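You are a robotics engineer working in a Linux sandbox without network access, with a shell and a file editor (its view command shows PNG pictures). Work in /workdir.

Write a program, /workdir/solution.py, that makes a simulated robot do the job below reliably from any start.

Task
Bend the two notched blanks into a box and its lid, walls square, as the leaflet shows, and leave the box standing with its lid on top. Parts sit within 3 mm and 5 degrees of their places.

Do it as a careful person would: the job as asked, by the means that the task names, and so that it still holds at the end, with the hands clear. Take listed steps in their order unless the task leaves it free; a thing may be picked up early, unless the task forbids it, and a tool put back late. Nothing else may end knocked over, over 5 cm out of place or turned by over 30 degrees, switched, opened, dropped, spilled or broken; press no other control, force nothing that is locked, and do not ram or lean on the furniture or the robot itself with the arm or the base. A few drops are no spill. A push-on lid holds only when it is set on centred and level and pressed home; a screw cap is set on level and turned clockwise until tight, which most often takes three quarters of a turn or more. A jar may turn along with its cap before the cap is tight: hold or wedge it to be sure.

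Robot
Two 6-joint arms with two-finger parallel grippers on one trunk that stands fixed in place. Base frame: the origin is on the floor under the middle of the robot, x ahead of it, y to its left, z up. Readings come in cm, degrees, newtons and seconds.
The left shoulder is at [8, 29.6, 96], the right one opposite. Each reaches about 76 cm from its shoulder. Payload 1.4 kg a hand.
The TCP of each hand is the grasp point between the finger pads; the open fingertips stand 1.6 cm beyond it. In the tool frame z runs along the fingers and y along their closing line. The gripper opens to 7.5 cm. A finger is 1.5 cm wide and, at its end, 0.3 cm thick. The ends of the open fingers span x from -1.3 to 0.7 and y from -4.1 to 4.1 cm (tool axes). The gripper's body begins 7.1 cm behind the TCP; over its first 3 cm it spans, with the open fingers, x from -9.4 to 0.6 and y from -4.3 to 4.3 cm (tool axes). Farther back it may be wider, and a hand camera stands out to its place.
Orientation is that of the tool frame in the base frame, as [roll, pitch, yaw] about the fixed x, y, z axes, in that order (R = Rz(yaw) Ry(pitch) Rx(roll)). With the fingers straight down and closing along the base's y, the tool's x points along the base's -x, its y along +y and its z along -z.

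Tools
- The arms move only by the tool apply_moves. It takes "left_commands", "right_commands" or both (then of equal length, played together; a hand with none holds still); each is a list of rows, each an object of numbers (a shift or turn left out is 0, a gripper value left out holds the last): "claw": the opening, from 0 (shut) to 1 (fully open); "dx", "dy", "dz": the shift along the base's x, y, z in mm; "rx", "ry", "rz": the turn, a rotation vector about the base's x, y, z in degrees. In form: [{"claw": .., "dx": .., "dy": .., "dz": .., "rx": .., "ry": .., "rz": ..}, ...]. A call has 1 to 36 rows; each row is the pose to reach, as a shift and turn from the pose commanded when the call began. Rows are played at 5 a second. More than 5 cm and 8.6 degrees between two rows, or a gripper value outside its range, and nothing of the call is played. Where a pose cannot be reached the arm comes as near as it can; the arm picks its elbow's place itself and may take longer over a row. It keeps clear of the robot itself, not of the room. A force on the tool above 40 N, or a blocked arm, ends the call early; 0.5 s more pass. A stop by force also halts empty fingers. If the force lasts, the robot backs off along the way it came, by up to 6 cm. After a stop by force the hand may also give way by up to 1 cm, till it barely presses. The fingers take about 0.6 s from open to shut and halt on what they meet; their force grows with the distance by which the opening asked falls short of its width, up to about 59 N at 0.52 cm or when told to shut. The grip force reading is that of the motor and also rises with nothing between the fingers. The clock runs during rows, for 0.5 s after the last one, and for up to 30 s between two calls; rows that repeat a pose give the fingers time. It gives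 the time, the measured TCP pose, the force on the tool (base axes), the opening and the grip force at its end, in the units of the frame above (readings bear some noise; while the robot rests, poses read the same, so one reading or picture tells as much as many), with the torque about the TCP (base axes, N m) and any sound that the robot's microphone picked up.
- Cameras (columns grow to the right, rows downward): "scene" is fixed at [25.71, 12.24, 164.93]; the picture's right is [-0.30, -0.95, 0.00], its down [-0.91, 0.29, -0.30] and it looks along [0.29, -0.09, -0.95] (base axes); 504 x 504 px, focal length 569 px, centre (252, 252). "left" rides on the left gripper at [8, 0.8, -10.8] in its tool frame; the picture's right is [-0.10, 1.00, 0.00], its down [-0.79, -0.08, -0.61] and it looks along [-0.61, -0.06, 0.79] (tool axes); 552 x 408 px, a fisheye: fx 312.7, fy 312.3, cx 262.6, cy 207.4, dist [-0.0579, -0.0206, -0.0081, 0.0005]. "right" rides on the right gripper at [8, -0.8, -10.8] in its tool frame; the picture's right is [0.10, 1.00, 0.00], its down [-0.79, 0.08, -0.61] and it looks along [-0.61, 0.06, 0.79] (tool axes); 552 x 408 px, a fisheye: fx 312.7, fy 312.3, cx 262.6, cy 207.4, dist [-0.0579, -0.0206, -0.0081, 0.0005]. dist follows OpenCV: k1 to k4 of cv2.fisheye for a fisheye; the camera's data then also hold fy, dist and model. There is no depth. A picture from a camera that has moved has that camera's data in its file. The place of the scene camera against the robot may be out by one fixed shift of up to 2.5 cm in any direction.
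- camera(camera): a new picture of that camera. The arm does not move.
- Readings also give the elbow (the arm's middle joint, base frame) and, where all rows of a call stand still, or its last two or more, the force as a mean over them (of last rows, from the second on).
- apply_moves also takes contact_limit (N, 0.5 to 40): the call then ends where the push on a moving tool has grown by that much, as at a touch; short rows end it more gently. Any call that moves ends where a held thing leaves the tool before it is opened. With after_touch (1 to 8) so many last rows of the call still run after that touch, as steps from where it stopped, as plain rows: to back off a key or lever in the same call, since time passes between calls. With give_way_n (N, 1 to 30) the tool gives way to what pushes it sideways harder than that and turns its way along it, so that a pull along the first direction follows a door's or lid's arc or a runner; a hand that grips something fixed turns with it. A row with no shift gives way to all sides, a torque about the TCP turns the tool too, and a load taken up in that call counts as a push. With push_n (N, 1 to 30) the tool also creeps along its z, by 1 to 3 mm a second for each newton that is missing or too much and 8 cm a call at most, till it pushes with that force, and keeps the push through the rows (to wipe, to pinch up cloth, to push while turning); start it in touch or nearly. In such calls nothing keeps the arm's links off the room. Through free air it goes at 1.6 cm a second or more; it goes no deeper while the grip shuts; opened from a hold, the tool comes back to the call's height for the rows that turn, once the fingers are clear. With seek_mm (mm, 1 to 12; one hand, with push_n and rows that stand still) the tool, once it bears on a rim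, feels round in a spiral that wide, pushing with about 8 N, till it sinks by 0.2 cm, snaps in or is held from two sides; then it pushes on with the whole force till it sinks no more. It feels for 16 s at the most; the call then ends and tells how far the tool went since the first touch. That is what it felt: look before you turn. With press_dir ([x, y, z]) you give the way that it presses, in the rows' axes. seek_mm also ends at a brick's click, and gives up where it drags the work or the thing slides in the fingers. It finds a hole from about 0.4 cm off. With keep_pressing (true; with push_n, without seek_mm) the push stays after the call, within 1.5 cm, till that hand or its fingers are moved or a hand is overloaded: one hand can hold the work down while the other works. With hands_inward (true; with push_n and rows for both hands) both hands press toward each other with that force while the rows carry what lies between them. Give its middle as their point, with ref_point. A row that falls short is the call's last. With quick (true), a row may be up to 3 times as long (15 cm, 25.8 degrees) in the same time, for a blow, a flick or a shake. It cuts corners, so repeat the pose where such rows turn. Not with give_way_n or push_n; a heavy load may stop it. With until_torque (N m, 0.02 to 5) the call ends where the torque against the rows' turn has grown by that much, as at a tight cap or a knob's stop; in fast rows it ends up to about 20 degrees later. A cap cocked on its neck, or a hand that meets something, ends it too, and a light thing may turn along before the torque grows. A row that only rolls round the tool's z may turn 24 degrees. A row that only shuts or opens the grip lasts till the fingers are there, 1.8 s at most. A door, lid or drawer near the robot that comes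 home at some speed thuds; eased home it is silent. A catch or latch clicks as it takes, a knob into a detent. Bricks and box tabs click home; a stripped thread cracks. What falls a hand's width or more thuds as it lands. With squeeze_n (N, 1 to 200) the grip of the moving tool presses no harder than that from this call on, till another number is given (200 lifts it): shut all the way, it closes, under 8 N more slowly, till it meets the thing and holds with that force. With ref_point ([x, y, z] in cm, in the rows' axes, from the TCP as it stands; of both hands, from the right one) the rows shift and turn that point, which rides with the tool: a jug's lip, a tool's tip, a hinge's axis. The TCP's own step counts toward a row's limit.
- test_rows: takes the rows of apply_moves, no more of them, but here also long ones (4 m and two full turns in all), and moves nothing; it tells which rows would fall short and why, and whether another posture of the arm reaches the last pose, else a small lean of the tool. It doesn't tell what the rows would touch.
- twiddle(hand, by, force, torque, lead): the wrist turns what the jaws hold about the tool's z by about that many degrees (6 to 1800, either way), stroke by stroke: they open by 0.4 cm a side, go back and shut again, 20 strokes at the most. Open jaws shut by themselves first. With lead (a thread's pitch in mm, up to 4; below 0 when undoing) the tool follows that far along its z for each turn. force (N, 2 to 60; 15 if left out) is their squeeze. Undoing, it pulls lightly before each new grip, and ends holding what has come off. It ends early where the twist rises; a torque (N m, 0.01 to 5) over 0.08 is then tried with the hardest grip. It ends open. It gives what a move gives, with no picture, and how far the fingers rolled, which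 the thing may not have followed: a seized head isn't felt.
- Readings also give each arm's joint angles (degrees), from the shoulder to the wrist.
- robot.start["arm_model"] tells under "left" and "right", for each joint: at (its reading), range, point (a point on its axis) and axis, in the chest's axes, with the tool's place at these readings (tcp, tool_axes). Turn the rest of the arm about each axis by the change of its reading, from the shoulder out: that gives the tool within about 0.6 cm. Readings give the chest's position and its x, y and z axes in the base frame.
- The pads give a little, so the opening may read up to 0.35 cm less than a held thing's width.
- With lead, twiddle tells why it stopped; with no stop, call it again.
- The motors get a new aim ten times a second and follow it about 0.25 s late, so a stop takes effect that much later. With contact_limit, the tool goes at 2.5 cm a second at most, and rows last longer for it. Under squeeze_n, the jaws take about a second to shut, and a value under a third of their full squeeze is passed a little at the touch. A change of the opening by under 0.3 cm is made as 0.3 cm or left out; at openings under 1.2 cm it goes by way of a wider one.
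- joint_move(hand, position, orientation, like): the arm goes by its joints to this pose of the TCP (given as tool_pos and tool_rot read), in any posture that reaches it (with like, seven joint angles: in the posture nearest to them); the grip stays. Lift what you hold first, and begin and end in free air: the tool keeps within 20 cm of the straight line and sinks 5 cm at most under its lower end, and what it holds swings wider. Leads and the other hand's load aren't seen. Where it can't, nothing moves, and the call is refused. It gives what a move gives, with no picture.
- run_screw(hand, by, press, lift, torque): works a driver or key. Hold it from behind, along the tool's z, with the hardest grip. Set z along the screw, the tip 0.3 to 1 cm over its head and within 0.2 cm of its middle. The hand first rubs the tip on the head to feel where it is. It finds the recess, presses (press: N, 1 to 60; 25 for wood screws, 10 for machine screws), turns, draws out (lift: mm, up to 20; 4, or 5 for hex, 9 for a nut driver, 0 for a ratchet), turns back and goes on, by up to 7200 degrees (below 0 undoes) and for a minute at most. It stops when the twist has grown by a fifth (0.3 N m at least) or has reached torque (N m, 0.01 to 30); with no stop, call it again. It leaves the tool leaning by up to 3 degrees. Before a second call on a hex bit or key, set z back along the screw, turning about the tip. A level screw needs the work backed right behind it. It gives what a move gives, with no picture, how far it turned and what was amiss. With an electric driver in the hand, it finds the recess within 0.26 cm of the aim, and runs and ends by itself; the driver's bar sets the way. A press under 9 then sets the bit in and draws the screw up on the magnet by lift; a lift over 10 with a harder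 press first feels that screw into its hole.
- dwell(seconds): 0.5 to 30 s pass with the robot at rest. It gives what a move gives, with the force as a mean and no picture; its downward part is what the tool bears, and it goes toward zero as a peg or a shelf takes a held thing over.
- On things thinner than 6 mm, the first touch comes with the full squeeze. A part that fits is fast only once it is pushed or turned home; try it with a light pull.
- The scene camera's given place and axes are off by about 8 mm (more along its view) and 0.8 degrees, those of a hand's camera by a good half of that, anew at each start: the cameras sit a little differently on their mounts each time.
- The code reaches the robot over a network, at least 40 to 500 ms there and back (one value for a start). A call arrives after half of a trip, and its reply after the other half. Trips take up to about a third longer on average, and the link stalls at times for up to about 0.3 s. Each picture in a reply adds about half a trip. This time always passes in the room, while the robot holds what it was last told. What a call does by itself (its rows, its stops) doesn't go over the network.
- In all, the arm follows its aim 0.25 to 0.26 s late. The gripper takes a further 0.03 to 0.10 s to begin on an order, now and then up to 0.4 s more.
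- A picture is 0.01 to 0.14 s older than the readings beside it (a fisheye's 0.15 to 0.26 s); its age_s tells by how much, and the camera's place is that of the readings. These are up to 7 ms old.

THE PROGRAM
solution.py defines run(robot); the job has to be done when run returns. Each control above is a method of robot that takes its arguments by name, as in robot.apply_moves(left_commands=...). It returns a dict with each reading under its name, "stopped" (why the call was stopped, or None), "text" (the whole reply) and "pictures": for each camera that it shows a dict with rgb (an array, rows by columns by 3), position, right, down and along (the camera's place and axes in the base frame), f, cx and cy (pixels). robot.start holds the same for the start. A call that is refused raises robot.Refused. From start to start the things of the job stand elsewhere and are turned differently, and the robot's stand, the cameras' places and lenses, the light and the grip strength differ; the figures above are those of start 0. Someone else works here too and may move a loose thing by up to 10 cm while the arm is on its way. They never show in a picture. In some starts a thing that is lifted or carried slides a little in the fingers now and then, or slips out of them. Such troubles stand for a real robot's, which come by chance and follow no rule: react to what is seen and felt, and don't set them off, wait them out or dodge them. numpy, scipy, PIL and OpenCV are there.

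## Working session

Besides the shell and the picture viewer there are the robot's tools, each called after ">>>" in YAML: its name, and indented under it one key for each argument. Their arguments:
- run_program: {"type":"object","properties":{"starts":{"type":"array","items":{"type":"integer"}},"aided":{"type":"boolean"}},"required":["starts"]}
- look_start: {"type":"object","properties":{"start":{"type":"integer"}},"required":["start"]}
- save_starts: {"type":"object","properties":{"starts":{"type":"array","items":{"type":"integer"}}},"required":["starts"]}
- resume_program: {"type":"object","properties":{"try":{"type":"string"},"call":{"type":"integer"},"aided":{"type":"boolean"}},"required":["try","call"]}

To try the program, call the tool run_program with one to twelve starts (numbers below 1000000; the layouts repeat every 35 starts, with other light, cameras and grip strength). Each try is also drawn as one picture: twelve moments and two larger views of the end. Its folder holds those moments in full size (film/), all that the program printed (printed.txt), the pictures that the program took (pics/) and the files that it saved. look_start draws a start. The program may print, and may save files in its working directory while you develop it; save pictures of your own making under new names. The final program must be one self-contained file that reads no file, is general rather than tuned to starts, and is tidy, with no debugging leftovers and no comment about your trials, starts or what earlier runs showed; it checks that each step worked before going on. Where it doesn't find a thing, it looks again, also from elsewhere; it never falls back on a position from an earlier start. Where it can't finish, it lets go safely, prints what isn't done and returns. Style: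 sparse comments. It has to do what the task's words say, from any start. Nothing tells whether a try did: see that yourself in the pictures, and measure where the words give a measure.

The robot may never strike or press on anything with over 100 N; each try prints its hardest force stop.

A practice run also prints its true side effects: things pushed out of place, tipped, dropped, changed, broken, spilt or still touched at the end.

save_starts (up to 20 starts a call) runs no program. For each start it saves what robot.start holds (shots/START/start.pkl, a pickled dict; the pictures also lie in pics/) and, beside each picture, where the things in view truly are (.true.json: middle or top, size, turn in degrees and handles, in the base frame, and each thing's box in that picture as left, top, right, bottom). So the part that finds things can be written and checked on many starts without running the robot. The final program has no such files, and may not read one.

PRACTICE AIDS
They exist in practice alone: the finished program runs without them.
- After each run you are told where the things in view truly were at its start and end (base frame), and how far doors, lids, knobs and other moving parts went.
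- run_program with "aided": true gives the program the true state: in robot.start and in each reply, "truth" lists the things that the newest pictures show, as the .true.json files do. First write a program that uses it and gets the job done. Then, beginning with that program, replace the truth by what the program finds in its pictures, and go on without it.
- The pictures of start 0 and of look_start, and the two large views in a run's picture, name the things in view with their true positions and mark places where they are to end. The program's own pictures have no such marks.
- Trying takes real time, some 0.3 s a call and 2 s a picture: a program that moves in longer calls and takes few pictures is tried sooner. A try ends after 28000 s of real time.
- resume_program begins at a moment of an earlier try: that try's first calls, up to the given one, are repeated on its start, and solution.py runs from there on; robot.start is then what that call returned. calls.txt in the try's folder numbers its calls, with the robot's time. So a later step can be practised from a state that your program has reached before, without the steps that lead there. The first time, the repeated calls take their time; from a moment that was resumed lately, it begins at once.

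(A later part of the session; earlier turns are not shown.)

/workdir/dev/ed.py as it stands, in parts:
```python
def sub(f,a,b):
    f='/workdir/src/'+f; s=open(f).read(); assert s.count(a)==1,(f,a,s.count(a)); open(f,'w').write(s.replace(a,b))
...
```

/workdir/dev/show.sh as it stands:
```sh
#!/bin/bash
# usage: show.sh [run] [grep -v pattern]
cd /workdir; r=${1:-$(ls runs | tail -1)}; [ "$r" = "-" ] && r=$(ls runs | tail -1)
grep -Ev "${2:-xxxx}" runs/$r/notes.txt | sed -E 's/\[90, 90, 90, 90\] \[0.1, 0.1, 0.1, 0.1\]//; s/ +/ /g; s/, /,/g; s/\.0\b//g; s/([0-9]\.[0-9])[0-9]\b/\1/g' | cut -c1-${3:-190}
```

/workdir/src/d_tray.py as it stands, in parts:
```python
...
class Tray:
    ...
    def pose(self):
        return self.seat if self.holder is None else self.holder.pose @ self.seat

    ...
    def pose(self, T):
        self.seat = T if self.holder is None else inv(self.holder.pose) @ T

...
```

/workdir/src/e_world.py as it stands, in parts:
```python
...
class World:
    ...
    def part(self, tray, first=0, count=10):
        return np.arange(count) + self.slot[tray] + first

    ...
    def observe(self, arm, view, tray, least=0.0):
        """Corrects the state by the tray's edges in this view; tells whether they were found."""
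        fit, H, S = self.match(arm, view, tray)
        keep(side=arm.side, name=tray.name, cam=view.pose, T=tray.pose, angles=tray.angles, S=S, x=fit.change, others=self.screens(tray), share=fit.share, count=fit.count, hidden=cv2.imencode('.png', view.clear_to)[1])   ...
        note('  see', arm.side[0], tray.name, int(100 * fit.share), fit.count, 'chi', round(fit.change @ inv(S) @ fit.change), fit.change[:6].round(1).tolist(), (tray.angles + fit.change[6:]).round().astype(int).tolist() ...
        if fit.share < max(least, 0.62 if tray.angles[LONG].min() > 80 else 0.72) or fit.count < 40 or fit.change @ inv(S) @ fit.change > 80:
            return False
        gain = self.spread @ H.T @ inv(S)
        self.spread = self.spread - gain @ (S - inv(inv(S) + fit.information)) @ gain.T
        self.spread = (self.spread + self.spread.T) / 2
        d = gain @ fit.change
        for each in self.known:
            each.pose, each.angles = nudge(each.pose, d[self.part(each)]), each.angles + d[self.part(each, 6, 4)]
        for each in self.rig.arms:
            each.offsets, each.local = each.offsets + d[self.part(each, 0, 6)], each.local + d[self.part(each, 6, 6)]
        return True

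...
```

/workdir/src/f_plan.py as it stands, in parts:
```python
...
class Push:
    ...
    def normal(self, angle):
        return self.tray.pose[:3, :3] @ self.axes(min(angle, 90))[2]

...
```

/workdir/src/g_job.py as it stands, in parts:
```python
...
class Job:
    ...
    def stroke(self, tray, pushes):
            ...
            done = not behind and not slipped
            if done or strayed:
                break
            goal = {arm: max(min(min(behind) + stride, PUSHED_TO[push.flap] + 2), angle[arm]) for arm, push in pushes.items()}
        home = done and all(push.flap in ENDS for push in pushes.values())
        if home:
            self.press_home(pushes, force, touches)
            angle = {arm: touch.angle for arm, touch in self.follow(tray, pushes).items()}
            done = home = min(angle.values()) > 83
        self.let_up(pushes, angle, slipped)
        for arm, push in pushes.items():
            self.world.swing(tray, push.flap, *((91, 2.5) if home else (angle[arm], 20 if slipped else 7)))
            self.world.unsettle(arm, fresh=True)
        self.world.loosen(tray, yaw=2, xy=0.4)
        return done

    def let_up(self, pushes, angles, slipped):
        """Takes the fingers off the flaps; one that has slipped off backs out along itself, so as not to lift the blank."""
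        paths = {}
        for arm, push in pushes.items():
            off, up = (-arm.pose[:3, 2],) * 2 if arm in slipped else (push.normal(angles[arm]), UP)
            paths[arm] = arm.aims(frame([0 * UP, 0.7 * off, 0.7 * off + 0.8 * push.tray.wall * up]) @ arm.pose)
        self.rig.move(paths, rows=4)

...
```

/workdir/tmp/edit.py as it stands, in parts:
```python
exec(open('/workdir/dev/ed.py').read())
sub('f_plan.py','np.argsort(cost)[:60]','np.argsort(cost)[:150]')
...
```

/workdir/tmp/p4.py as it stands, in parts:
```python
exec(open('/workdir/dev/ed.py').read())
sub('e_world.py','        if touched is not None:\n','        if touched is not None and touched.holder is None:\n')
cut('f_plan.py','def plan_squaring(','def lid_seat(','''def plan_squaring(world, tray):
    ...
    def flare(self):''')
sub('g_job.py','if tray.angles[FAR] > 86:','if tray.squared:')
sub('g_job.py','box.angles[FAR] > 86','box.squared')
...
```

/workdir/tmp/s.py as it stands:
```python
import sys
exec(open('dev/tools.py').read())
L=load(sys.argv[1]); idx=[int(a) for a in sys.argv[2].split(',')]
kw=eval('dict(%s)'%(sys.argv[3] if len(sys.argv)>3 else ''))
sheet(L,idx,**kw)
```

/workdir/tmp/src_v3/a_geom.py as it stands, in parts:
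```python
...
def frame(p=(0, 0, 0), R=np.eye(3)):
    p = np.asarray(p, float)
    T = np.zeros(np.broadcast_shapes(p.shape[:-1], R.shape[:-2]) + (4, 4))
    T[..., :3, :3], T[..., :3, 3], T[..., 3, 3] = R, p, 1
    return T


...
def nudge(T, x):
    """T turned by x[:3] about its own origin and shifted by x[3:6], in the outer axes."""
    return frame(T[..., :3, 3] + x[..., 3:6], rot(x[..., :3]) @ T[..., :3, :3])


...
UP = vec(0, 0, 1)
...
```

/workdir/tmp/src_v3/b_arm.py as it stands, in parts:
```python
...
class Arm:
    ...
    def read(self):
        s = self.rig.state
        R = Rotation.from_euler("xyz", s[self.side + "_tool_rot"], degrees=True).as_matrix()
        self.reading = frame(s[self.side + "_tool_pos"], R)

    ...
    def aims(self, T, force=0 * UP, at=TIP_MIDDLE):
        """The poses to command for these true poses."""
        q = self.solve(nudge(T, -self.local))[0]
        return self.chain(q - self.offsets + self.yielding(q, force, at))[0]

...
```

>>> run_program:
  starts: [1]
  aided: true

```text
start 1: the program ran to its end; ended at 790 s after 429 calls; force stops 0; side effects: none; picture: runs/032_start1/film.png
truly, at the start (base frame, cm): 
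truly, at the end (base frame, cm): narrow lid blank middle [42.9, -2.9, 79.7], turned 42.0 degrees; square steel offcut middle [41.6, -54.7, 76.2], turned 174.0 degrees; square steel offcut middle [41.3, -57.2, 76.1], turned 104.0 degrees; square steel offcut middle [44.7, -56.1, 76.2], turned 148.0 degrees; square steel offcut middle [47.9, -54.0, 76.3], turned 160.0 degrees; square steel offcut middle [41.5, -60.4, 76.3], turned 118.0 degrees; square steel offcut middle [46.5, -58.5, 76.0], turned 111.0 degrees; square steel offcut middle [49.7, -55.8, 76.2], turned 137.0 degrees; box forming block middle [45.7, 9.5, 78.2], turned -9.0 degrees; small tapping hammer middle [48.6, -27.7, 76.9], turned -170.0 degrees; second end lid flap middle [37.5, -7.8, 78.6], turned to 87.3 degrees (shut 0.0, open 90.0); second end box flap middle [37.6, -7.8, 77.8], turned to 90.8 degrees (shut 0.0, open 90.0); square steel offcut middle [40.5, -64.7, 76.1], turned 143.0 degrees; square steel offcut middle [47.7, -61.7, 76.3], turned 178.0 degrees; square steel offcut middle [44.8, -64.1, 76.3], turned 154.0 degrees; square steel offcut middle [49.6, -62.1, 76.1], turned 129.0 degrees
truly, parts that move: second long lid flap turns from 0 (shut) to 90 (open) degrees: 0 at the start, 0 to 90.4 on the way, 90.4 at the end; first long lid flap turns from 0 (shut) to 90 (open) degrees: 0 at the start, 0 to 92.1 on the way, 92.1 at the end; first end lid flap turns from 0 (shut) to 90 (open) degrees: 0 at the start, 0 to 91.7 on the way, 91.5 at the end; second end lid flap turns from 0 (shut) to 90 (open) degrees: 0 at the start, 0 to 90.8 on the way, 87.3 at the end; first long box flap turns from 0 (shut) to 90 (open) degrees: 91.7 at the start, 91.7 to 92.7 on the way, 92.7 at the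 end; first end box flap turns from 0 (shut) to 90 (open) degrees: 90.4 at the start, 90.4 to 90.4 on the way, 90.4 at the end; second long box flap turns from 0 (shut) to 90 (open) degrees: 89.8 at the start, 89.8 to 91.1 on the way, 91.1 at the end; second end box flap turns from 0 (shut) to 90 (open) degrees: 90.8 at the start, 90.8 to 90.8 on the way, 90.8 at the end
Done: the box stands with its lid on.
```

```bash
cd /workdir; dev/show.sh 032_start1 "  see|cheapest|mount|baulk| at " 190
```

```text
[14] box [45.5 9.8 80.0] 0.7 [-0. 0. 0. -0.]
[14] plan box [3. 3.4 4.2] 1 [-9.1,-3,-4,0.7,3,0] N 15/16 m 30 3 [12.6,-6,-0.3,0.4,2.8,0] N 16/17 m 30
[56] bent True [-0. 64. -0. 60.] [0. 0.] [-0.0 0. ]
[66] bear 1.8 [0.9 1.0] [-2.1 1.5 12.9] 
[67] squeezed 541 56.0 [-0.1 0.3 11.6] 
[70] slew left box 1.5 -91.4 0.0 0.9
[79] grasp 545 22.3 [ 0.4 0.1 -0.0] 
[82] slewed [-2.0 0.0 0.5 0.0 -0.9 0.0] [-3.1 1. 1.7 ] 5.4 [45.0 10.9] 
[85] slewed [-0.1 -0.4 5.8 0.0 0. 0.1] [-3.2 1.9 0.6 ] 5.4 [45.0 10.9] 
[88] slewn [45.3 10.3 80.3] -81.9 
[88] plan box [ 2.6 2.7 12.2] 2 [-13.6,-12.7,72.2,0.4,3,0] N 6/7 m 24 0 [7.3,2.4,67.4,0.3,2.9,0] N 6/7 m 18
[128] home [12,12] [6,6] 
[129] home [12,12] [5,2] 
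[130] home [12,12] [1,0] 
[131] home [12,12] [0,1] 
[132] home [12,12] [-2,-1] 
[135] bent True [91. 89. 91. 96.] [ 0.0 -0.1 ] [ 0.0 -0.5]
[145] formed box [89. 88.8 89.3 95.8] 
[145] slew left box 0.0 83.2 0.0 0.8
[155] grasp 541 21.8 [ 0.9 -0.6 1.0] 
[160] slewed [ 0.0 -0.5 -6.2 0.2 0.0 0.0] [ 2.7 -1.5 1.2 ] 5.4 [45.0 11.0] 
[163] slewn [45.0 10.8 80.4 ] -6.3 
[163] lid [ 51.2 -10.6 79.1] 30.8 [-0. 0. -0. 0.]
[163] plan lid [6. 6.4 7. ] 1 [-19.3,-5.6,3.4,0.2,1.8,0] N 26/29 m 30 3 [16.2,-31.4,-37.5,0.2,1.8,0] N 27/30 m 30
[212] bent True [0 73.2 0 62.6] [51.6 -11.9 79] 29 180 [51.5 -12 77.5] [ 0. 64. -0. 62.] [0.0 0.0] [-0.1 0.0]
[222] bear 1.5 [0.7 0.8] [1.7 0.7 6.1 ] [0 73.2 0 62.6] [51.6 -11.9 79] 29 180 [51.5 -12 77.5]
[223] squeezed 584 56.3 [1.8 0.6 4.8 ] [0 89 0 91.8] [51.7 -11.9 79.1] 29 179 [51.5 -12 77.5]
[226] slew right lid 0.0 59.1 0.0 0.3
[233] grasp 587 21.5 [1.3 0.9 1.6] [0 89.1 0 91.8] [51.7 -12 79.1] 29 180 [51.5 -12 77.5]
[236] slewed [-0.1 0.1 -3.9 -0.2 -0.1 0.1] [ 0.0 -0.2 0.6] 5.8 [ 51.5 -10.7] [0 89.2 0 91.8] [52 -12.2 79.1] 83 180 [51.9 -12.7 77.5]
[239] slewn [ 51.5 -11.1 79.2 ] 85.5 [0 89.2 0 91.8] [52 -12.2 79] 84 180 [51.9 -12.7 77.5]
[239] plan lid [ 3.5 3.2 14.3] 0 [-13.4,16.3,-62.1,0.2,1.7,0] N 11/12 m 22 2 [1,-15.8,-96.3,0.3,1.8,0] N 9/12 m 30
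[289] home [18,20] [5,5] [86.5 89.2 90.2 91.8] [51.9 -12.7 79] 83 180 [51.9 -12.7 77.5]
[290] home [18,20] [4,2] [91.7 89.2 90.3 91.8] [51.9 -12.7 79.1] 83 180 [51.9 -12.7 77.5]
[291] home [18,20] [1,0] [91.7 89.2 90.8 91.8] [51.9 -12.7 79.1] 83 180 [51.9 -12.7 77.5]
[292] home [18,20] [-2,1] [91.7 89.2 90.8 91.8] [51.9 -12.7 79.1] 83 179 [51.9 -12.7 77.5]
[293] home [18,20] [-2,-2] [91.7 89.2 90.6 91.8] [51.9 -12.7 79.1] 83 179 [51.9 -12.7 77.5]
[296] bent True [91.5 89.2 87.4 91.8] [51.9 -12.7 79.6] 83 175 [51.9 -12.7 77.5] [91. 89. 91. 90.] [0. 0.] [ 0. -0.1]
[306] formed lid [90.4 88.8 88.3 90.3] [91.5 89.2 87.3 91.8] [51.9 -12.7 79] 83 180 [51.9 -12.7 77.5]
[306] slew right lid 0.0 -53.6 1.5 0.4
[316] grasp 587 20.0 [1.0 0.3 1.8] [91.5 89.2 87.3 91.8] [51.9 -12.7 79.1] 83 180 [51.9 -12.7 77.5]
[320] slewed [-0.5 -0.4 4.3 0.1 0.0 0.0] [3.7 1.6 2.0] 5.9 [ 51.6 -11.5] [91.5 89.4 87.3 91.8] [52 -12.5 79.1] 35 180 [52 -12.5 77.5]
[324] slewed [-0.9 -0.9 0.1 0.2 -0.2 0.0] [-0.6 -0.4 0.3] 5.8 [ 50.9 -10.5] [91.5 89.5 87.3 91.8] [51.5 -11.8 79.1] 35 179 [51.5 -11.8 77.5]
[327] slewn [ 51.2 -10.5 79.1] 36.0 [91.5 89.5 87.3 91.8] [51.5 -11.8 79] 35 180 [51.5 -11.8 77.5]
[327] lid on? -5.0 0.1 [91.5 89.5 87.3 91.8] [51.5 -11.8 79] 35 180 [51.5 -11.8 77.5]
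[336] grasp 545 15.2 [0.3 0.5 0.2] [90.4 89.8 90.8 91.7] [45.7 9.5 80.5] -9 180 [45.7 9.5 78.2]
[338] picked 1.8 [ 0.3 0.0 -1.3] [90.4 89.8 90.8 91.7] [45.7 9.5 86] -9 179 [45.7 9.5 78.2]
[339] turn right [37.1 -9.2 89.1] [42. -4. 76.0] 45.0
[353] grasp 538 15.3 [-0.1 -0.0 0.4] [90.4 90.5 90.8 92.1] [37.7 -10.3 89.3] 83 79 [45.7 9.5 78.2]
[373] landed [ 1.9 -2.4 8.7] [ 0.0 -0.4 0.2 0.0 0.1 -0.4] [90.4 91.1 90.8 92.7] [42.9 -4.3 76] 43 0 [45.7 9.5 78.2]
[376] set down [41.9 -4.0 75.6] 45.0 [90.4 91.1 90.8 92.7] [42.9 -4.3 76] 43 0 [45.7 9.5 78.2]
[386] grasp 591 11.5 [-0.0 -0.0 1. ] [91.5 89.5 87.3 91.8] [51.5 -11.8 79.1] 35 180 [51.5 -11.8 77.5]
[388] picked 2.1 [ 1.7 0.7 -0.6] [91.5 89.5 87.3 91.8] [51.5 -11.8 83.4] 35 180 [51.5 -11.8 77.5]
[392] over [True] 0.1 ] [46.5 -11.3 85.3] 41 ] [42.9 -4.3 76] 43.
[395] over [True,True] 0.1 ] [44.6 -8.7 84.4] 41. ] [42.9 -4.3 76] 43.
[398] over [True,True,True] 0.1 ] [43.2 -5.8 83.7] 40. ] [42.9 -4.3 76] 43.
[400] entry [ 0.0 0.0 0.0 0.0 0.0 -0.0] [-3. -1. -0.] ] [43.4 -5.8 82.4] 40. ] [42.9 -4.3 76] 43.
[401] entry [ 0.1 -0.0 0.3 0.0 -0.0 -0.0] [-3. -2. 0.] ] [44.1 -5.1 82.3] 40. ] [43.1 -4.1 76] 44.
[403] entry [-0.0 -0.0 0.2 -0.0 0.0 -0.0] [-3. -2. -0.] ] [44.2 -4.4 81.6] 41. ] [43.4 -3.8 76] 43.
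[406] entry [ 0.0 -0.2 -0.0 0.0 -0. -0.0] [ 0. -0. -1.] ] [43.7 -3.7 81.7] 42. ] [43.2 -3.6 76] 42.
[408] entry [-0.2 -0.1 0.0 0.0 0.0 -0.0] [ 2. 1. -1.] ] [42.9 -2.9 80.8] 42. ] [42.8 -3.1 76] 42.
[417] home 0.1 [91.5 90.4 87.3 92.1] [42.9 -2.9 79.7] 42 180 [51.5 -11.8 77.5] [90.4 91.1 90.8 92.7] [42.8 -3.1 76] 42 0 [45.7 9.5 78.2]
[427] lid on? 0.0 0.7 [91.5 90.4 87.3 92.1] [42.9 -2.9 79.7] 42 180 [51.5 -11.8 77.5]
```

View /workdir/runs/032_start1/film.png

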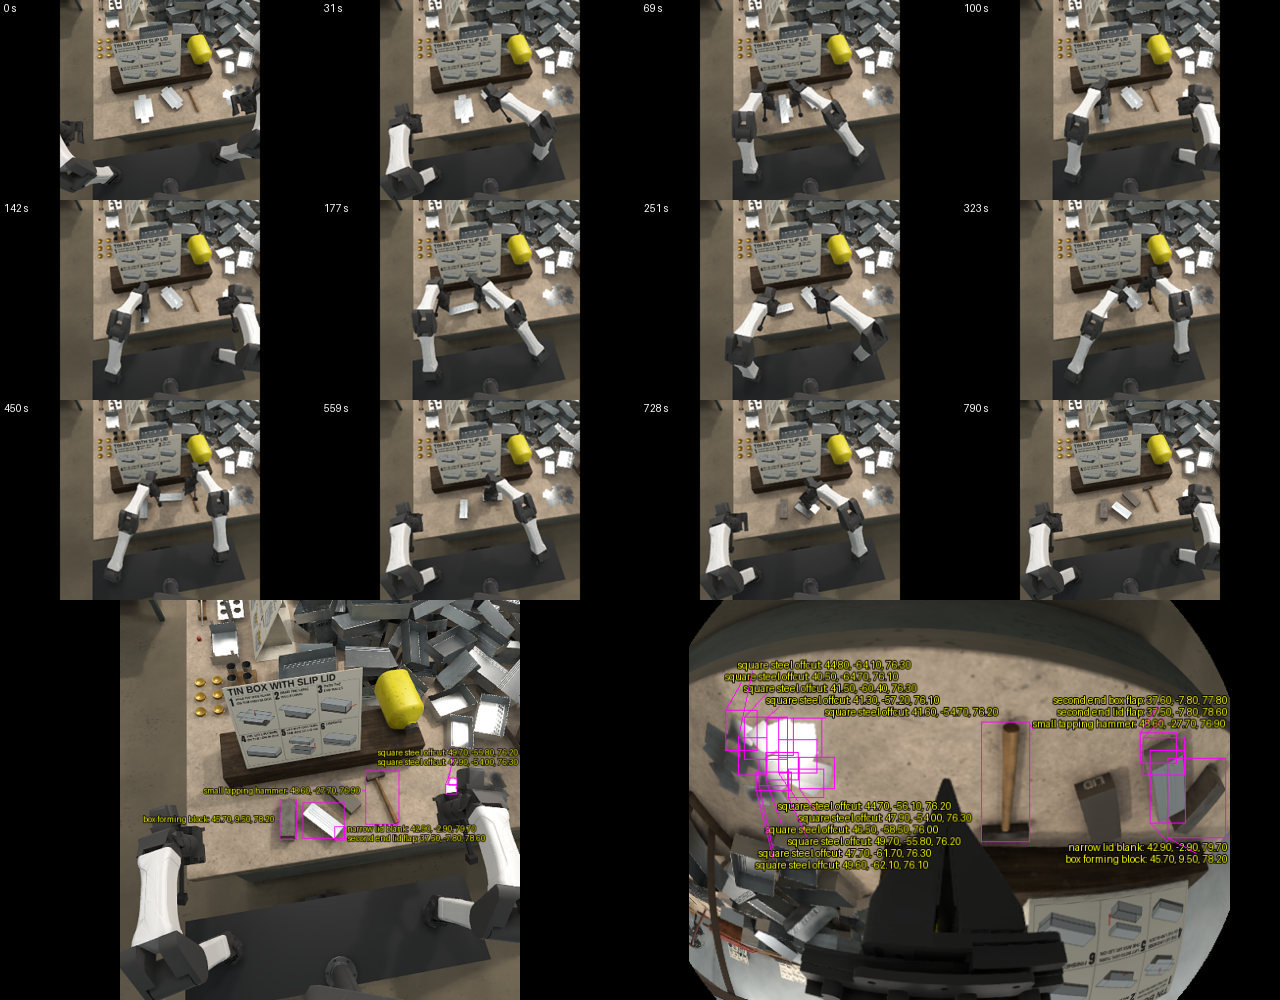

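```bash
cd /workdir; dev/show.sh 032_start1 "cheapest|mount|baulk" 170 | awk -F'[][]' '($2>=276 && $2<=306) || ($2>=120 && $2<=145)'; python3 tmp/s.py 032_start1 133,134,294,295 "k=2,cols=2,scale=.7"
```

```text
[120] see l box 98 154 chi 1 [0.1,0.4,-0.1,-0,-0.1,-0] [59,90,52,96]
[121] see r box 96 219 chi 4 [-0.1,-0.7,0.1,-0,0,-0.1] [55,90,56,96]
[121] l at 57.6 r 2.6 hold 1.2 [-0.1 0.2] F [-2. -1. 6.] | [55. 90. 56. 96.]
[121] r at 53.8 r 2.6 hold 1.1 [-0.1 0.2] F [-2. 3. 5.] | 
[123] see l box 95 135 chi 1 [-0,0.2,-0.1,-0.1,-0.1,-0.1] [67,90,58,96]
[124] see r box 93 216 chi 1 [-0.1,-0.4,0.1,0,0.1,-0.1] [67,90,60,96]
[124] l at 62.4 r 2.6 hold 1.2 [-0.1 0.2] F [-1. 2. 6.] | [67. 90. 60. 96.]
[124] r at 65.8 r 2.7 hold 1.2 [-0.1 0.1] F [-1. 2. 5.] | 
[126] see l box 98 113 chi 0 [0.1,0.1,-0.2,-0,-0,-0] [80,90,72,96]
[127] see r box 91 214 chi 0 [-0.2,-0,0,0,0,-0] [77,90,72,96]
[127] l at 74.0 r 2.7 hold 1.2 [-0. -0.2] F [-1. -2. 6.] | [77. 90. 72. 96.]
[127] r at 76.2 r 2.8 hold 1.1 [0.1 0.1] F [-1. 3. 5.] | 
[128] home [12,12] [6,6] 
[129] home [12,12] [5,2] 
[130] home [12,12] [1,0] 
[131] home [12,12] [0,1] 
[132] home [12,12] [-2,-1] 
[133] see l box 91 90 chi 7 [-0.6,0.3,-0.4,-0.1,-0.2,-0.1] [94,90,76,96]
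[134] see r box 83 160 chi 4 [-1.2,-0.1,-0.1,0,0.1,-0.2] [90,89,77,96]
[134] l at 92.4 r 2.6 hold 1.5 [-0.1 -0.1] F [-1. 1. 14.] | [90. 89. 77. 96.]
[134] r at 89.3 r 2.9 hold 1.4 [ 0.1 -0. ] F [ 0. 1. 13.] | 
[135] bent True [91. 89. 91. 96.] [ 0.0 -0.1 ] [ 0.0 -0.5]
[141] see l box 95 193 chi 2 [-0.2,0.3,0.2,0.3,-0.1,-0.1] [91,89,89,96]
[141] see r box 78 252 chi 4 [-0.3,0.2,-0.1,-0.2,0.1,-0] [88,88,89,96]
[141] see r lid 100 169 chi 0 [0,0,-0,-0,-0.1,-0.1] [0,0,0,0]
[141] see l lid 100 226 chi 7 [0.4,-0.3,0.3,0.2,0.2,-0.2] [0,0,0,0]
[145] see l box 81 209 chi 3 [-0.2,0.3,0.3,-0.1,-0.1,0.1] [89,88,89,96]
[145] see r box 91 251 chi 3 [-0.2,0.1,0,-0.1,0.1,-0] [89,89,89,96]
[145] see r lid 99 172 chi 1 [-0,0,-0.1,0,0,-0] [0,0,0,0]
[145] see l lid 100 189 chi 4 [0.3,-0.1,-0.2,-0.1,0,-0.1] [0,0,0,0]
[145] formed box [89. 88.8 89.3 95.8] 
[145] slew left box 0.0 83.2 0.0 0.8
[276] see r lid 96 193 chi 4 [0.7,0.1,0.1,0.1,0.1,-0.3] [46,89,43,90]
[276] l at 44.8 r 1.6 hold 0.7 [0. 0.] F [-2. -3. 11.] | [46. 89. 43. 90.]
[276] r at 39.6 r 1.6 hold 0.7 [0. 0.1] F [ 1. -3. 11.] | [47.4 89.2 51.4 91.8] [51.9 -12.6 79] 83 180 [51.9 -12.7 77.5]
[278] see l lid 94 247 chi 1 [0.4,0,0,-0,0,-0.1] [52,89,51,90]
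[279] see r lid 91 228 chi 0 [-0.2,-0.1,-0,-0.1,-0.1,-0.1] [52,89,51,90]
[279] l at 50.7 r 1.6 hold 0.7 [0. 0.] F [ 0. -2. 12.] | [52. 89. 51. 90.]
[279] r at 56.1 r 1.5 hold 0.8 [-0.1 0.1] F [-1. 1. 13.] | [53.4 89.2 66 91.8] [51.9 -12.6 79] 83 180 [51.9 -12.7 77.5]
[281] see l lid 94 246 chi 1 [0.2,0.1,0,-0,0,-0] [67,89,53,90]
[282] see r lid 92 225 chi 0 [-0.2,-0.2,-0.1,-0,-0,-0.1] [67,89,53,90]
[282] l at 66.3 r 1.6 hold 0.7 [0. 0.] F [-1. -2. 12.] | [67. 89. 53. 90.]
[282] r at 61.4 r 1.5 hold 0.8 [-0.1 0.1] F [ 0. 2. 12.] | [68 89.2 70 91.8] [51.9 -12.6 79] 83 180 [51.9 -12.7 77.5]
[284] see l lid 98 250 chi 2 [0.1,0.1,-0.2,-0.1,-0,0.1] [75,89,62,90]
[285] see r lid 94 225 chi 5 [0.1,-0.4,0.5,0.1,0.2,-0.2] [75,89,65,90]
[285] l at 74.9 r 1.6 hold 0.9 [ 0.1 -0. ] F [-1. -4. 10.] | [75. 89. 65. 90.]
[285] r at 63.8 r 1.5 hold 0.8 [-0. 0.2] F [ 2. 3. 11.] | [75.7 89.2 79.3 91.8] [51.9 -12.7 79] 83 180 [51.9 -12.7 77.5]
[287] see l lid 96 246 chi 0 [0.2,-0.3,0.2,0.1,-0,-0] [75,89,76,90]
[288] see r lid 92 221 chi 1 [-0.3,0.5,0.2,-0.1,-0.1,0] [75,89,78,90]
[288] l at 74.7 r 1.6 hold 0.9 [ 0. -0.] F [ 0. -3. 10.] | [75. 89. 78. 90.]
[288] r at 80.6 r 1.5 hold 1.0 [-0.1 0.2] F [-1. 4. 12.] | [75.9 89.2 88.6 91.8] [51.9 -12.7 79] 83 180 [51.9 -12.7 77.5]
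[289] home [18,20] [5,5] [86.5 89.2 90.2 91.8] [51.9 -12.7 79] 83 180 [51.9 -12.7 77.5]
[290] home [18,20] [4,2] [91.7 89.2 90.3 91.8] [51.9 -12.7 79.1] 83 180 [51.9 -12.7 77.5]
[291] home [18,20] [1,0] [91.7 89.2 90.8 91.8] [51.9 -12.7 79.1] 83 180 [51.9 -12.7 77.5]
[292] home [18,20] [-2,1] [91.7 89.2 90.8 91.8] [51.9 -12.7 79.1] 83 179 [51.9 -12.7 77.5]
[293] home [18,20] [-2,-2] [91.7 89.2 90.6 91.8] [51.9 -12.7 79.1] 83 179 [51.9 -12.7 77.5]
[294] see l lid 90 210 chi 3 [0.7,-0.5,-0.7,-0,-0.2,-0.2] [90,89,84,90]
[295] see r lid 92 166 chi 3 [-0.3,0.1,0.7,-0,0,-0.3] [90,89,89,90]
[295] l at 90.2 r 1.4 hold 1.4 [-0.2 0.1] F [ 1. 4. 20.] | [90. 89. 89. 90.]
[295] r at 83.1 r 1.6 hold 0.8 [-0. 0.2] F [ 2. 3. 21.] | [91.6 89.2 90.6 91.8] [51.9 -12.7 79.1] 83 179 [51.9 -12.7 77.5]
[296] bent True [91.5 89.2 87.4 91.8] [51.9 -12.7 79.6] 83 175 [51.9 -12.7 77.5] [91. 89. 91. 90.] [0. 0.] [ 0. -0.1]
[302] see l box 89 286 chi 2 [0,0.4,0.2,0,-0,-0.2] [89,90,89,96]
[302] see r box 63 203 chi 4 [-0,0.6,-0.5,-0.2,-0.1,-0.1] [89,90,89,96]
[302] see r lid 100 192 chi 2 [0,0.5,-0.2,-0.1,-0.4,-0.2] [91,89,91,90]
[302] see l lid 97 281 chi 3 [0.1,-0.1,-0.5,0.1,0.2,-0.1] [90,89,90,90]
[306] see l box 86 172 chi 2 [0,0.1,-0.5,-0.1,-0,0.1] [89,90,89,96]
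[306] see r box 74 190 chi 4 [0.2,0.2,0.1,-0.1,0.3,0.1] [89,90,89,96]
[306] see r lid 95 185 chi 2 [-0.1,0.1,0.2,0,0,0] [90,89,88,90]
[306] see l lid 99 266 chi 3 [0.2,0.1,0.1,0.1,0,-0.2] [90,89,88,90]
[306] formed lid [90.4 88.8 88.3 90.3] [91.5 89.2 87.3 91.8] [51.9 -12.7 79] 83 180 [51.9 -12.7 77.5]
[306] slew right lid 0.0 -53.6 1.5 0.4
```

View /workdir/tmp/m.png

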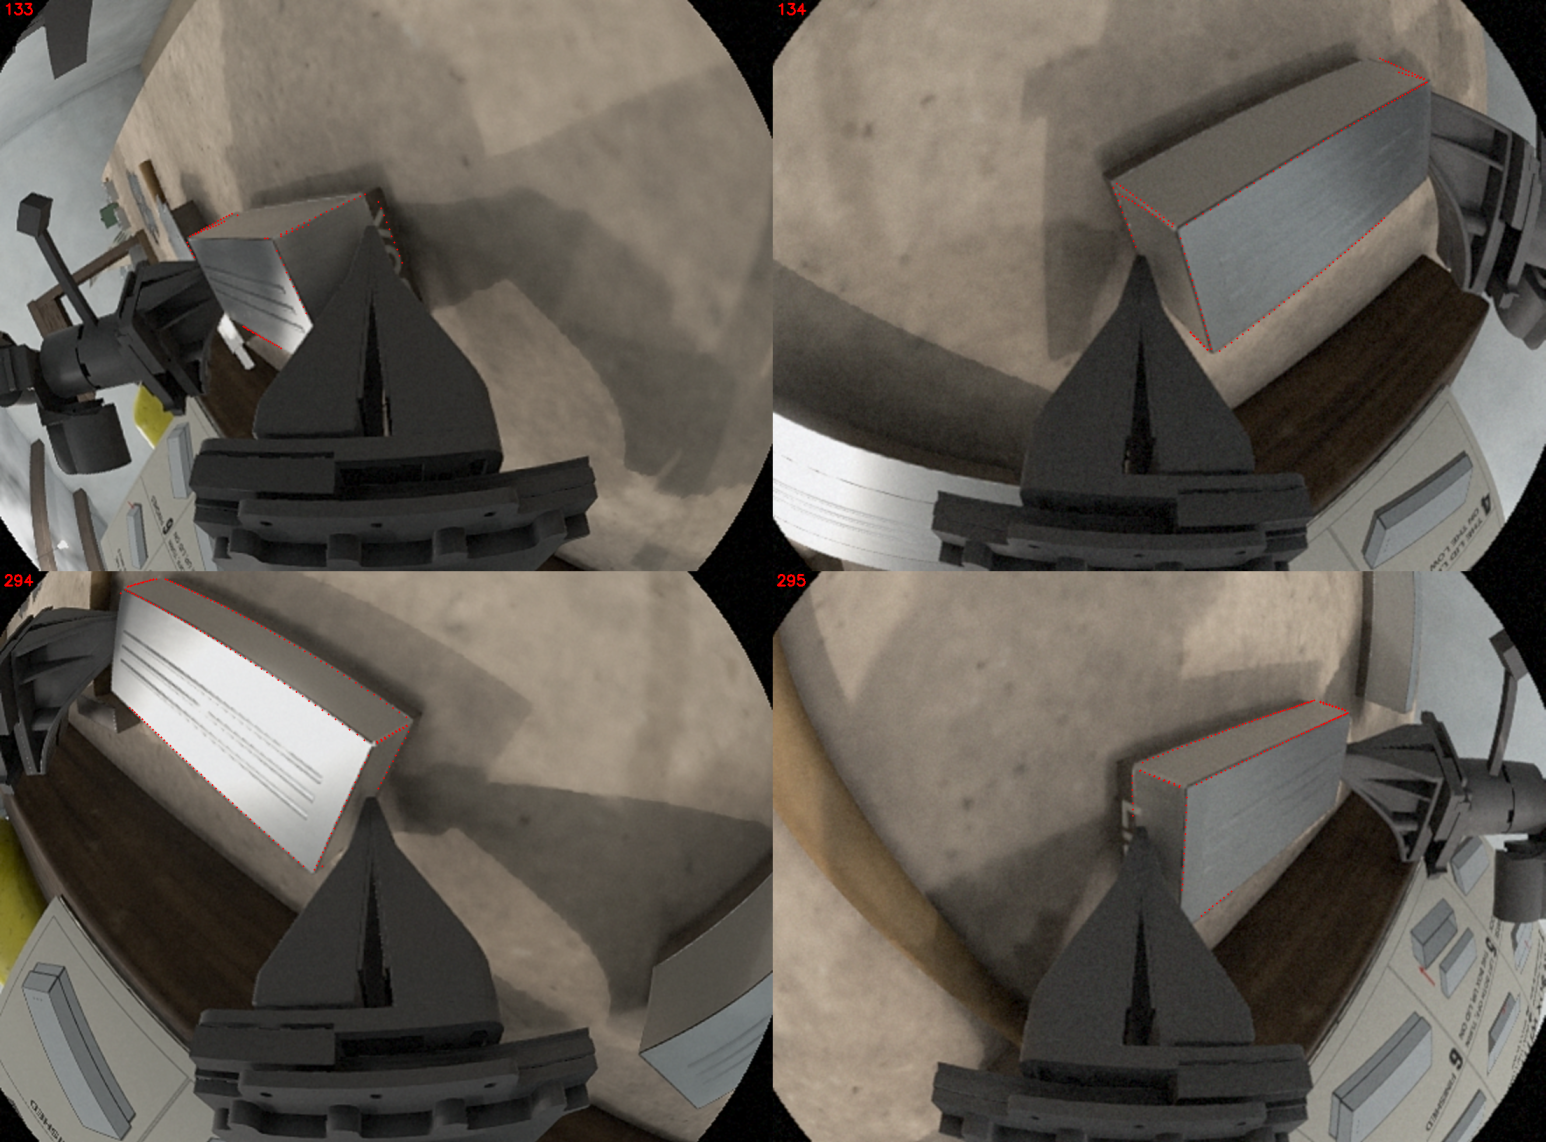

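```bash
cd /workdir; python3 - <<'E'
exec(open('/workdir/dev/ed.py').read())
sub('g_job.py',"""            off, up = (-arm.pose[:3, 2],) * 2 if arm in slipped else (push.normal(angles[arm]), UP)
            paths[arm] = arm.aims(frame([0 * UP, 0.7 * off, 0.7 * off + 0.8 * push.tray.wall * up]) @ arm.pose)
""","""            off, up = (-arm.pose[:3, 2],) * 2 if arm in slipped else (push.normal(angles[arm]), UP)
            paths[arm] = arm.aims(frame([0 * UP, 1.8 * off, 1.8 * off, 1.5 * off + 0.7 * push.tray.wall * up]) @ arm.pose)
""")
sub('g_job.py',"done = home = min(angle.values()) > 83","done = home = min(angle.values()) > 76")
sub('e_world.py',"""            each.pose, each.angles = nudge(each.pose, d[self.part(each)]), each.angles + d[self.part(each, 6, 4)]
""","""            each.pose, each.angles = nudge(each.pose, d[self.part(each)]), np.minimum(each.angles + d[self.part(each, 6, 4)], 92)
""")
E
dev/build.sh
```

```text
(no output)
```

>>> run_program:
  starts: [8,6,9,3]
  aided: true

```text
start 8: the program ran to its end; ended at 1042 s after 555 calls; force stops 0; side effects: none; picture: runs/033_start8/film.png
truly, at the start (base frame, cm): 
truly, at the end (base frame, cm): wide box blank middle [48.2, 11.9, 80.5], turned -20.0 degrees; narrow lid blank middle [49.1, -9.1, 80.1], turned 84.0 degrees; second end box flap middle [41.6, 14.2, 78.7], turned to 91.1 degrees (shut 0.0, open 90.0); square steel offcut middle [46.6, -54.7, 76.2], turned 174.0 degrees; second end lid flap middle [48.4, -16.1, 77.8], turned to 86.5 degrees (shut 0.0, open 90.0); square steel offcut middle [46.3, -57.2, 76.1], turned 104.0 degrees; box forming block middle [48.2, 11.8, 78.2], turned -20.0 degrees; square steel offcut middle [49.8, -56.1, 76.2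], turned 148.0 degrees; first long box flap middle [47.3, 9.3, 78.7], turned to 91.0 degrees (shut 0.0, open 90.0); square steel offcut middle [52.9, -54.0, 76.3], turned 160.0 degrees; square steel offcut middle [46.5, -60.4, 76.3], turned 118.0 degrees; second long lid flap middle [46.2, -8.6, 79.0], turned to 89.2 degrees (shut 0.0, open 90.0); square steel offcut middle [51.5, -58.5, 76.0], turned 111.0 degrees; square steel offcut middle [54.7, -55.8, 76.2], turned 137.0 degrees; square steel offcut middle [45.5, -64.6, 76.1], turned 143.0 degrees; small tapping hammer middle [53.6, -27.6, 76.9], turned -170.0 degrees
truly, parts that move: second long lid flap turns from 0 (shut) to 90 (open) degrees: 0 at the start, 0 to 89.2 on the way, 89.2 at the end; first long lid flap turns from 0 (shut) to 90 (open) degrees: 0 at the start, 0 to 89.2 on the way, 89.2 at the end; second end lid flap turns from 0 (shut) to 90 (open) degrees: 0 at the start, 0 to 90.4 on the way, 86.5 at the end; first long box flap turns from 0 (shut) to 90 (open) degrees: 91 at the start, 91 to 91 on the way, 91 at the end; first end box flap turns from 0 (shut) to 90 (open) degrees: 90.1 at the start, 90.1 to 90.1 on the way, 90.1 at the end; first end lid flap turns from 0 (shut) to 90 (open) degrees: 0 at the start, 0 to 92.2 on the way, 91.8 at the end; second long box flap turns from 0 (shut) to 90 (open) degrees: 90.6 at the start, 90.6 to 90.6 on the way, 90.6 at the end; second end box flap turns from 0 (shut) to 90 (open) degrees: 91.1 at the start, 91.1 to 91.1 on the way, 91.1 at the end
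Looking again: not found: lid.
Looking again: no clear way to bend the walls of the lid.
Looking again: not found: lid.
Looking again: not found: lid.
Looking again: lost sight of the lid.
Looking again: not found: lid.
Looking again: not found: lid.
Looking again: no clear way to bend the walls of the lid.
Looking again: no clear way to bend the walls of the lid.
Looking again: no clear way to bend the walls of the lid.
Not done: the walls of the lid are not all bent square; the lid is not seen to be on the standing box

start 6: the program ran to its end; ended at 669 s after 433 calls; force stops 0; side effects: none; picture: runs/033_start6/film.png
truly, at the start (base frame, cm): 
truly, at the end (base frame, cm): narrow lid blank middle [31.6, -0.7, 79.7], turned 90.0 degrees; square steel offcut middle [36.6, -54.7, 76.2], turned 174.0 degrees; square steel offcut middle [42.9, -54.0, 76.3], turned 160.0 degrees; square steel offcut middle [36.3, -57.2, 76.1], turned 104.0 degrees; square steel offcut middle [39.7, -56.1, 76.2], turned 148.0 degrees; small tapping hammer middle [43.6, -27.7, 76.9], turned -170.0 degrees; square steel offcut middle [44.7, -55.8, 76.2], turned 137.0 degrees; square steel offcut middle [36.5, -60.4, 76.3], turned 118.0 degrees; square steel offcut middle [41.5, -58.5, 76.0], turned 111.0 degrees; second end lid flap middle [31.5, -7.9, 78.6], turned to 91.5 degrees (shut 0.0, open 90.0); first end box flap middle [31.5, -7.8, 77.8], turned to 90.4 degrees (shut 0.0, open 90.0); box forming block middle [43.2, 10.0, 78.2], turned -23.0 degrees; first end lid flap middle [31.6, 6.5, 78.6], turned to 88.0 degrees (shut 0.0, open 90.0); lid middle [64.0, -41.7, 91.2], turned 96.0 degrees; square steel offcut middle [42.7, -61.7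, 76.3], turned 178.0 degrees; second end box flap middle [31.6, 6.2, 77.8], turned to 90.8 degrees (shut 0.0, open 90.0)
truly, parts that move: second long box flap turns from 0 (shut) to 90 (open) degrees: 0 at the start, 0 to 91.3 on the way, 91.3 at the end; first long box flap turns from 0 (shut) to 90 (open) degrees: 0 at the start, 0 to 92.5 on the way, 92.5 at the end; second end lid flap turns from 0 (shut) to 90 (open) degrees: 0 at the start, 0 to 91.8 on the way, 91.5 at the end; second end box flap turns from 0 (shut) to 90 (open) degrees: 0 at the start, 0 to 91 on the way, 90.8 at the end; second long lid flap turns from 0 (shut) to 90 (open) degrees: 0 at the start, 0 to 88.6 on the way, 88.6 at the end; first end box flap turns from 0 (shut) to 90 (open) degrees: 0 at the start, 0 to 90.6 on the way, 90.4 at the end; first long lid flap turns from 0 (shut) to 90 (open) degrees: 0 at the start, 0 to 94.8 on the way, 94.3 at the end; first end lid flap turns from 0 (shut) to 90 (open) degrees: 0 at the start, 0 to 90.3 on the way, 88 at the end
Done: the box stands with its lid on.

start 9: the program ran to its end; ended at 1100 s after 572 calls; force stops 0; side effects: none; picture: runs/033_start9/film.png
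truly, at the start (base frame, cm): 
truly, at the end (base frame, cm): wide box blank middle [48.3, 21.3, 80.5], turned 33.0 degrees; narrow lid blank middle [47.1, 0.9, 79.4], turned 97.0 degrees; square steel offcut middle [41.6, -44.7, 76.2], turned 174.0 degrees; square steel offcut middle [41.3, -47.2, 76.1], turned 104.0 degrees; square steel offcut middle [44.7, -46.1, 76.2], turned 148.0 degrees; square steel offcut middle [41.5, -50.4, 76.3], turned 118.0 degrees; square steel offcut middle [47.9, -44.0, 76.3], turned 160.0 degrees; second long box flap middle [46.8, 23.6, 78.7], turned to 90.6 degrees (shut 0.0, open 90.0); square steel offcut middle [46.5, -48.5, 76.0], turned 111.0 degrees; second end box flap middle [42.4, 17.5, 78.6], turned to 90.0 degrees (shut 0.0, open 90.0); square steel offcut middle [49.7, -45.8, 76.2], turned 137.0 degrees; square steel offcut middle [40.5, -54.7, 76.1], turned 143.0 degrees; box forming block middle [48.3, 21.3, 78.2], turned 33.0 degrees; square steel offcut middle [44.8, -54.1, 76.3], turned 154.0 degrees; square steel offcut middle [47.7, -51.7, 76.3], turned 178.0 degrees; first long box flap middle [49.8, 19.1, 78.7], turned to 91.0 degrees (shut 0.0, open 90.0)
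truly, parts that move: first long lid flap turns from 0 (shut) to 90 (open) degrees: 0 at the start, 0 to 90 on the way, 90 at the end; second long lid flap turns from 0 (shut) to 90 (open) degrees: 0 at the start, 0 to 91.1 on the way, 91 at the end; second end lid flap turns from 0 (shut) to 90 (open) degrees: 0 at the start, 0 to 90.3 on the way, 90 at the end; first end lid flap turns from 0 (shut) to 90 (open) degrees: 0 at the start, 0 to 92.3 on the way, 89.2 at the end; first long box flap turns from 0 (shut) to 90 (open) degrees: 91 at the start, 91 to 91 on the way, 91 at the end; second end box flap turns from 0 (shut) to 90 (open) degrees: 90 at the start, 90 to 90 on the way, 90 at the end; second long box flap turns from 0 (shut) to 90 (open) degrees: 90.6 at the start, 90.6 to 90.6 on the way, 90.6 at the end; first end box flap turns from 0 (shut) to 90 (open) degrees: 91.2 at the start, 91.2 to 91.2 on the way, 91.2 at the end
Looking again: not found: lid.
Looking again: not found: lid.
Looking again: not found: lid.
Looking again: not found: lid.
Looking again: not found: lid.
Looking again: not found: lid.
Looking again: lost sight of the lid.
Looking again: not found: lid.
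Looking again: lost sight of the lid.
Looking again: not found: lid.
Not done: the walls of the lid are not all bent square; the lid is not seen to be on the standing box

start 3: the program ran to its end; ended at 1116 s after 667 calls; force stops 1, the hardest at 49 N; side effects: none; picture: runs/033_start3/film.png
truly, at the start (base frame, cm): 
truly, at the end (base frame, cm): wide box blank middle [39.7, -6.9, 76.0], turned 132.0 degrees; narrow lid blank middle [59.0, -0.8, 76.0], turned -79.0 degrees; square steel offcut middle [41.6, -44.7, 76.2], turned 174.0 degrees; square steel offcut middle [41.3, -47.2, 76.1], turned 104.0 degrees; square steel offcut middle [44.7, -46.1, 76.2], turned 148.0 degrees; square steel offcut middle [41.5, -50.4, 76.3], turned 118.0 degrees; box forming block middle [46.3, 21.4, 78.2], turned -24.0 degrees; square steel offcut middle [47.9, -44.0, 76.3], turned 160.0 degrees; square steel offcut middle [46.5, -48.5, 76.0], turned 111.0 degrees; square steel offcut middle [40.5, -54.7, 76.1], turned 143.0 degrees; square steel offcut middle [49.7, -45.8, 76.2], turned 137.0 degrees; square steel offcut middle [44.8, -54.1, 76.3], turned 154.0 degrees; square steel offcut middle [47.7, -51.7, 76.3], turned 178.0 degrees; square steel offcut middle [49.6, -52.1, 76.1], turned 129.0 degrees; square steel offcut middle [40.8, -60.8, 76.0], turned 142.0 degrees; square steel offcut middle [46.3, -58.4, 76.2], turned 147.0 degrees
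truly, parts that move: second long lid flap turns from 0 (shut) to 90 (open) degrees: 0 at the start, 0 to 89.4 on the way, 89.4 at the end; first long lid flap turns from 0 (shut) to 90 (open) degrees: 0 at the start, 0 to 89.1 on the way, 89 at the end; second end lid flap turns from 0 (shut) to 90 (open) degrees: 0 at the start, 0 to 92.5 on the way, 89.5 at the end; first end lid flap turns from 0 (shut) to 90 (open) degrees: 0 at the start, 0 to 90 on the way, 88.7 at the end; first end box flap turns from 0 (shut) to 90 (open) degrees: 90.4 at the start, 90.3 to 90.4 on the way, 90.4 at the end; first long box flap turns from 0 (shut) to 90 (open) degrees: 90.3 at the start, 90.2 to 91.6 on the way, 91.6 at the end; second long box flap turns from 0 (shut) to 90 (open) degrees: 91.3 at the start, 91.2 to 92.3 on the way, 92.3 at the end; second end box flap turns from 0 (shut) to 90 (open) degrees: 90.8 at the start, 90.3 to 90.8 on the way, 90.3 at the end
Looking again: the walls of the lid did not bend.
Looking again: the lid slipped in the left hand.
Looking again: no clear way to reach the lid.
Looking again: no clear way to reach the lid.
Looking again: no clear way to reach the lid.
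Looking again: no clear way to reach the lid.
Looking again: no clear way to reach the lid.
Looking again: no clear way to reach the lid.
Looking again: no clear way to reach the lid.
Looking again: no clear way to reach the lid.
Not done: the lid is not seen to be on the standing box
```

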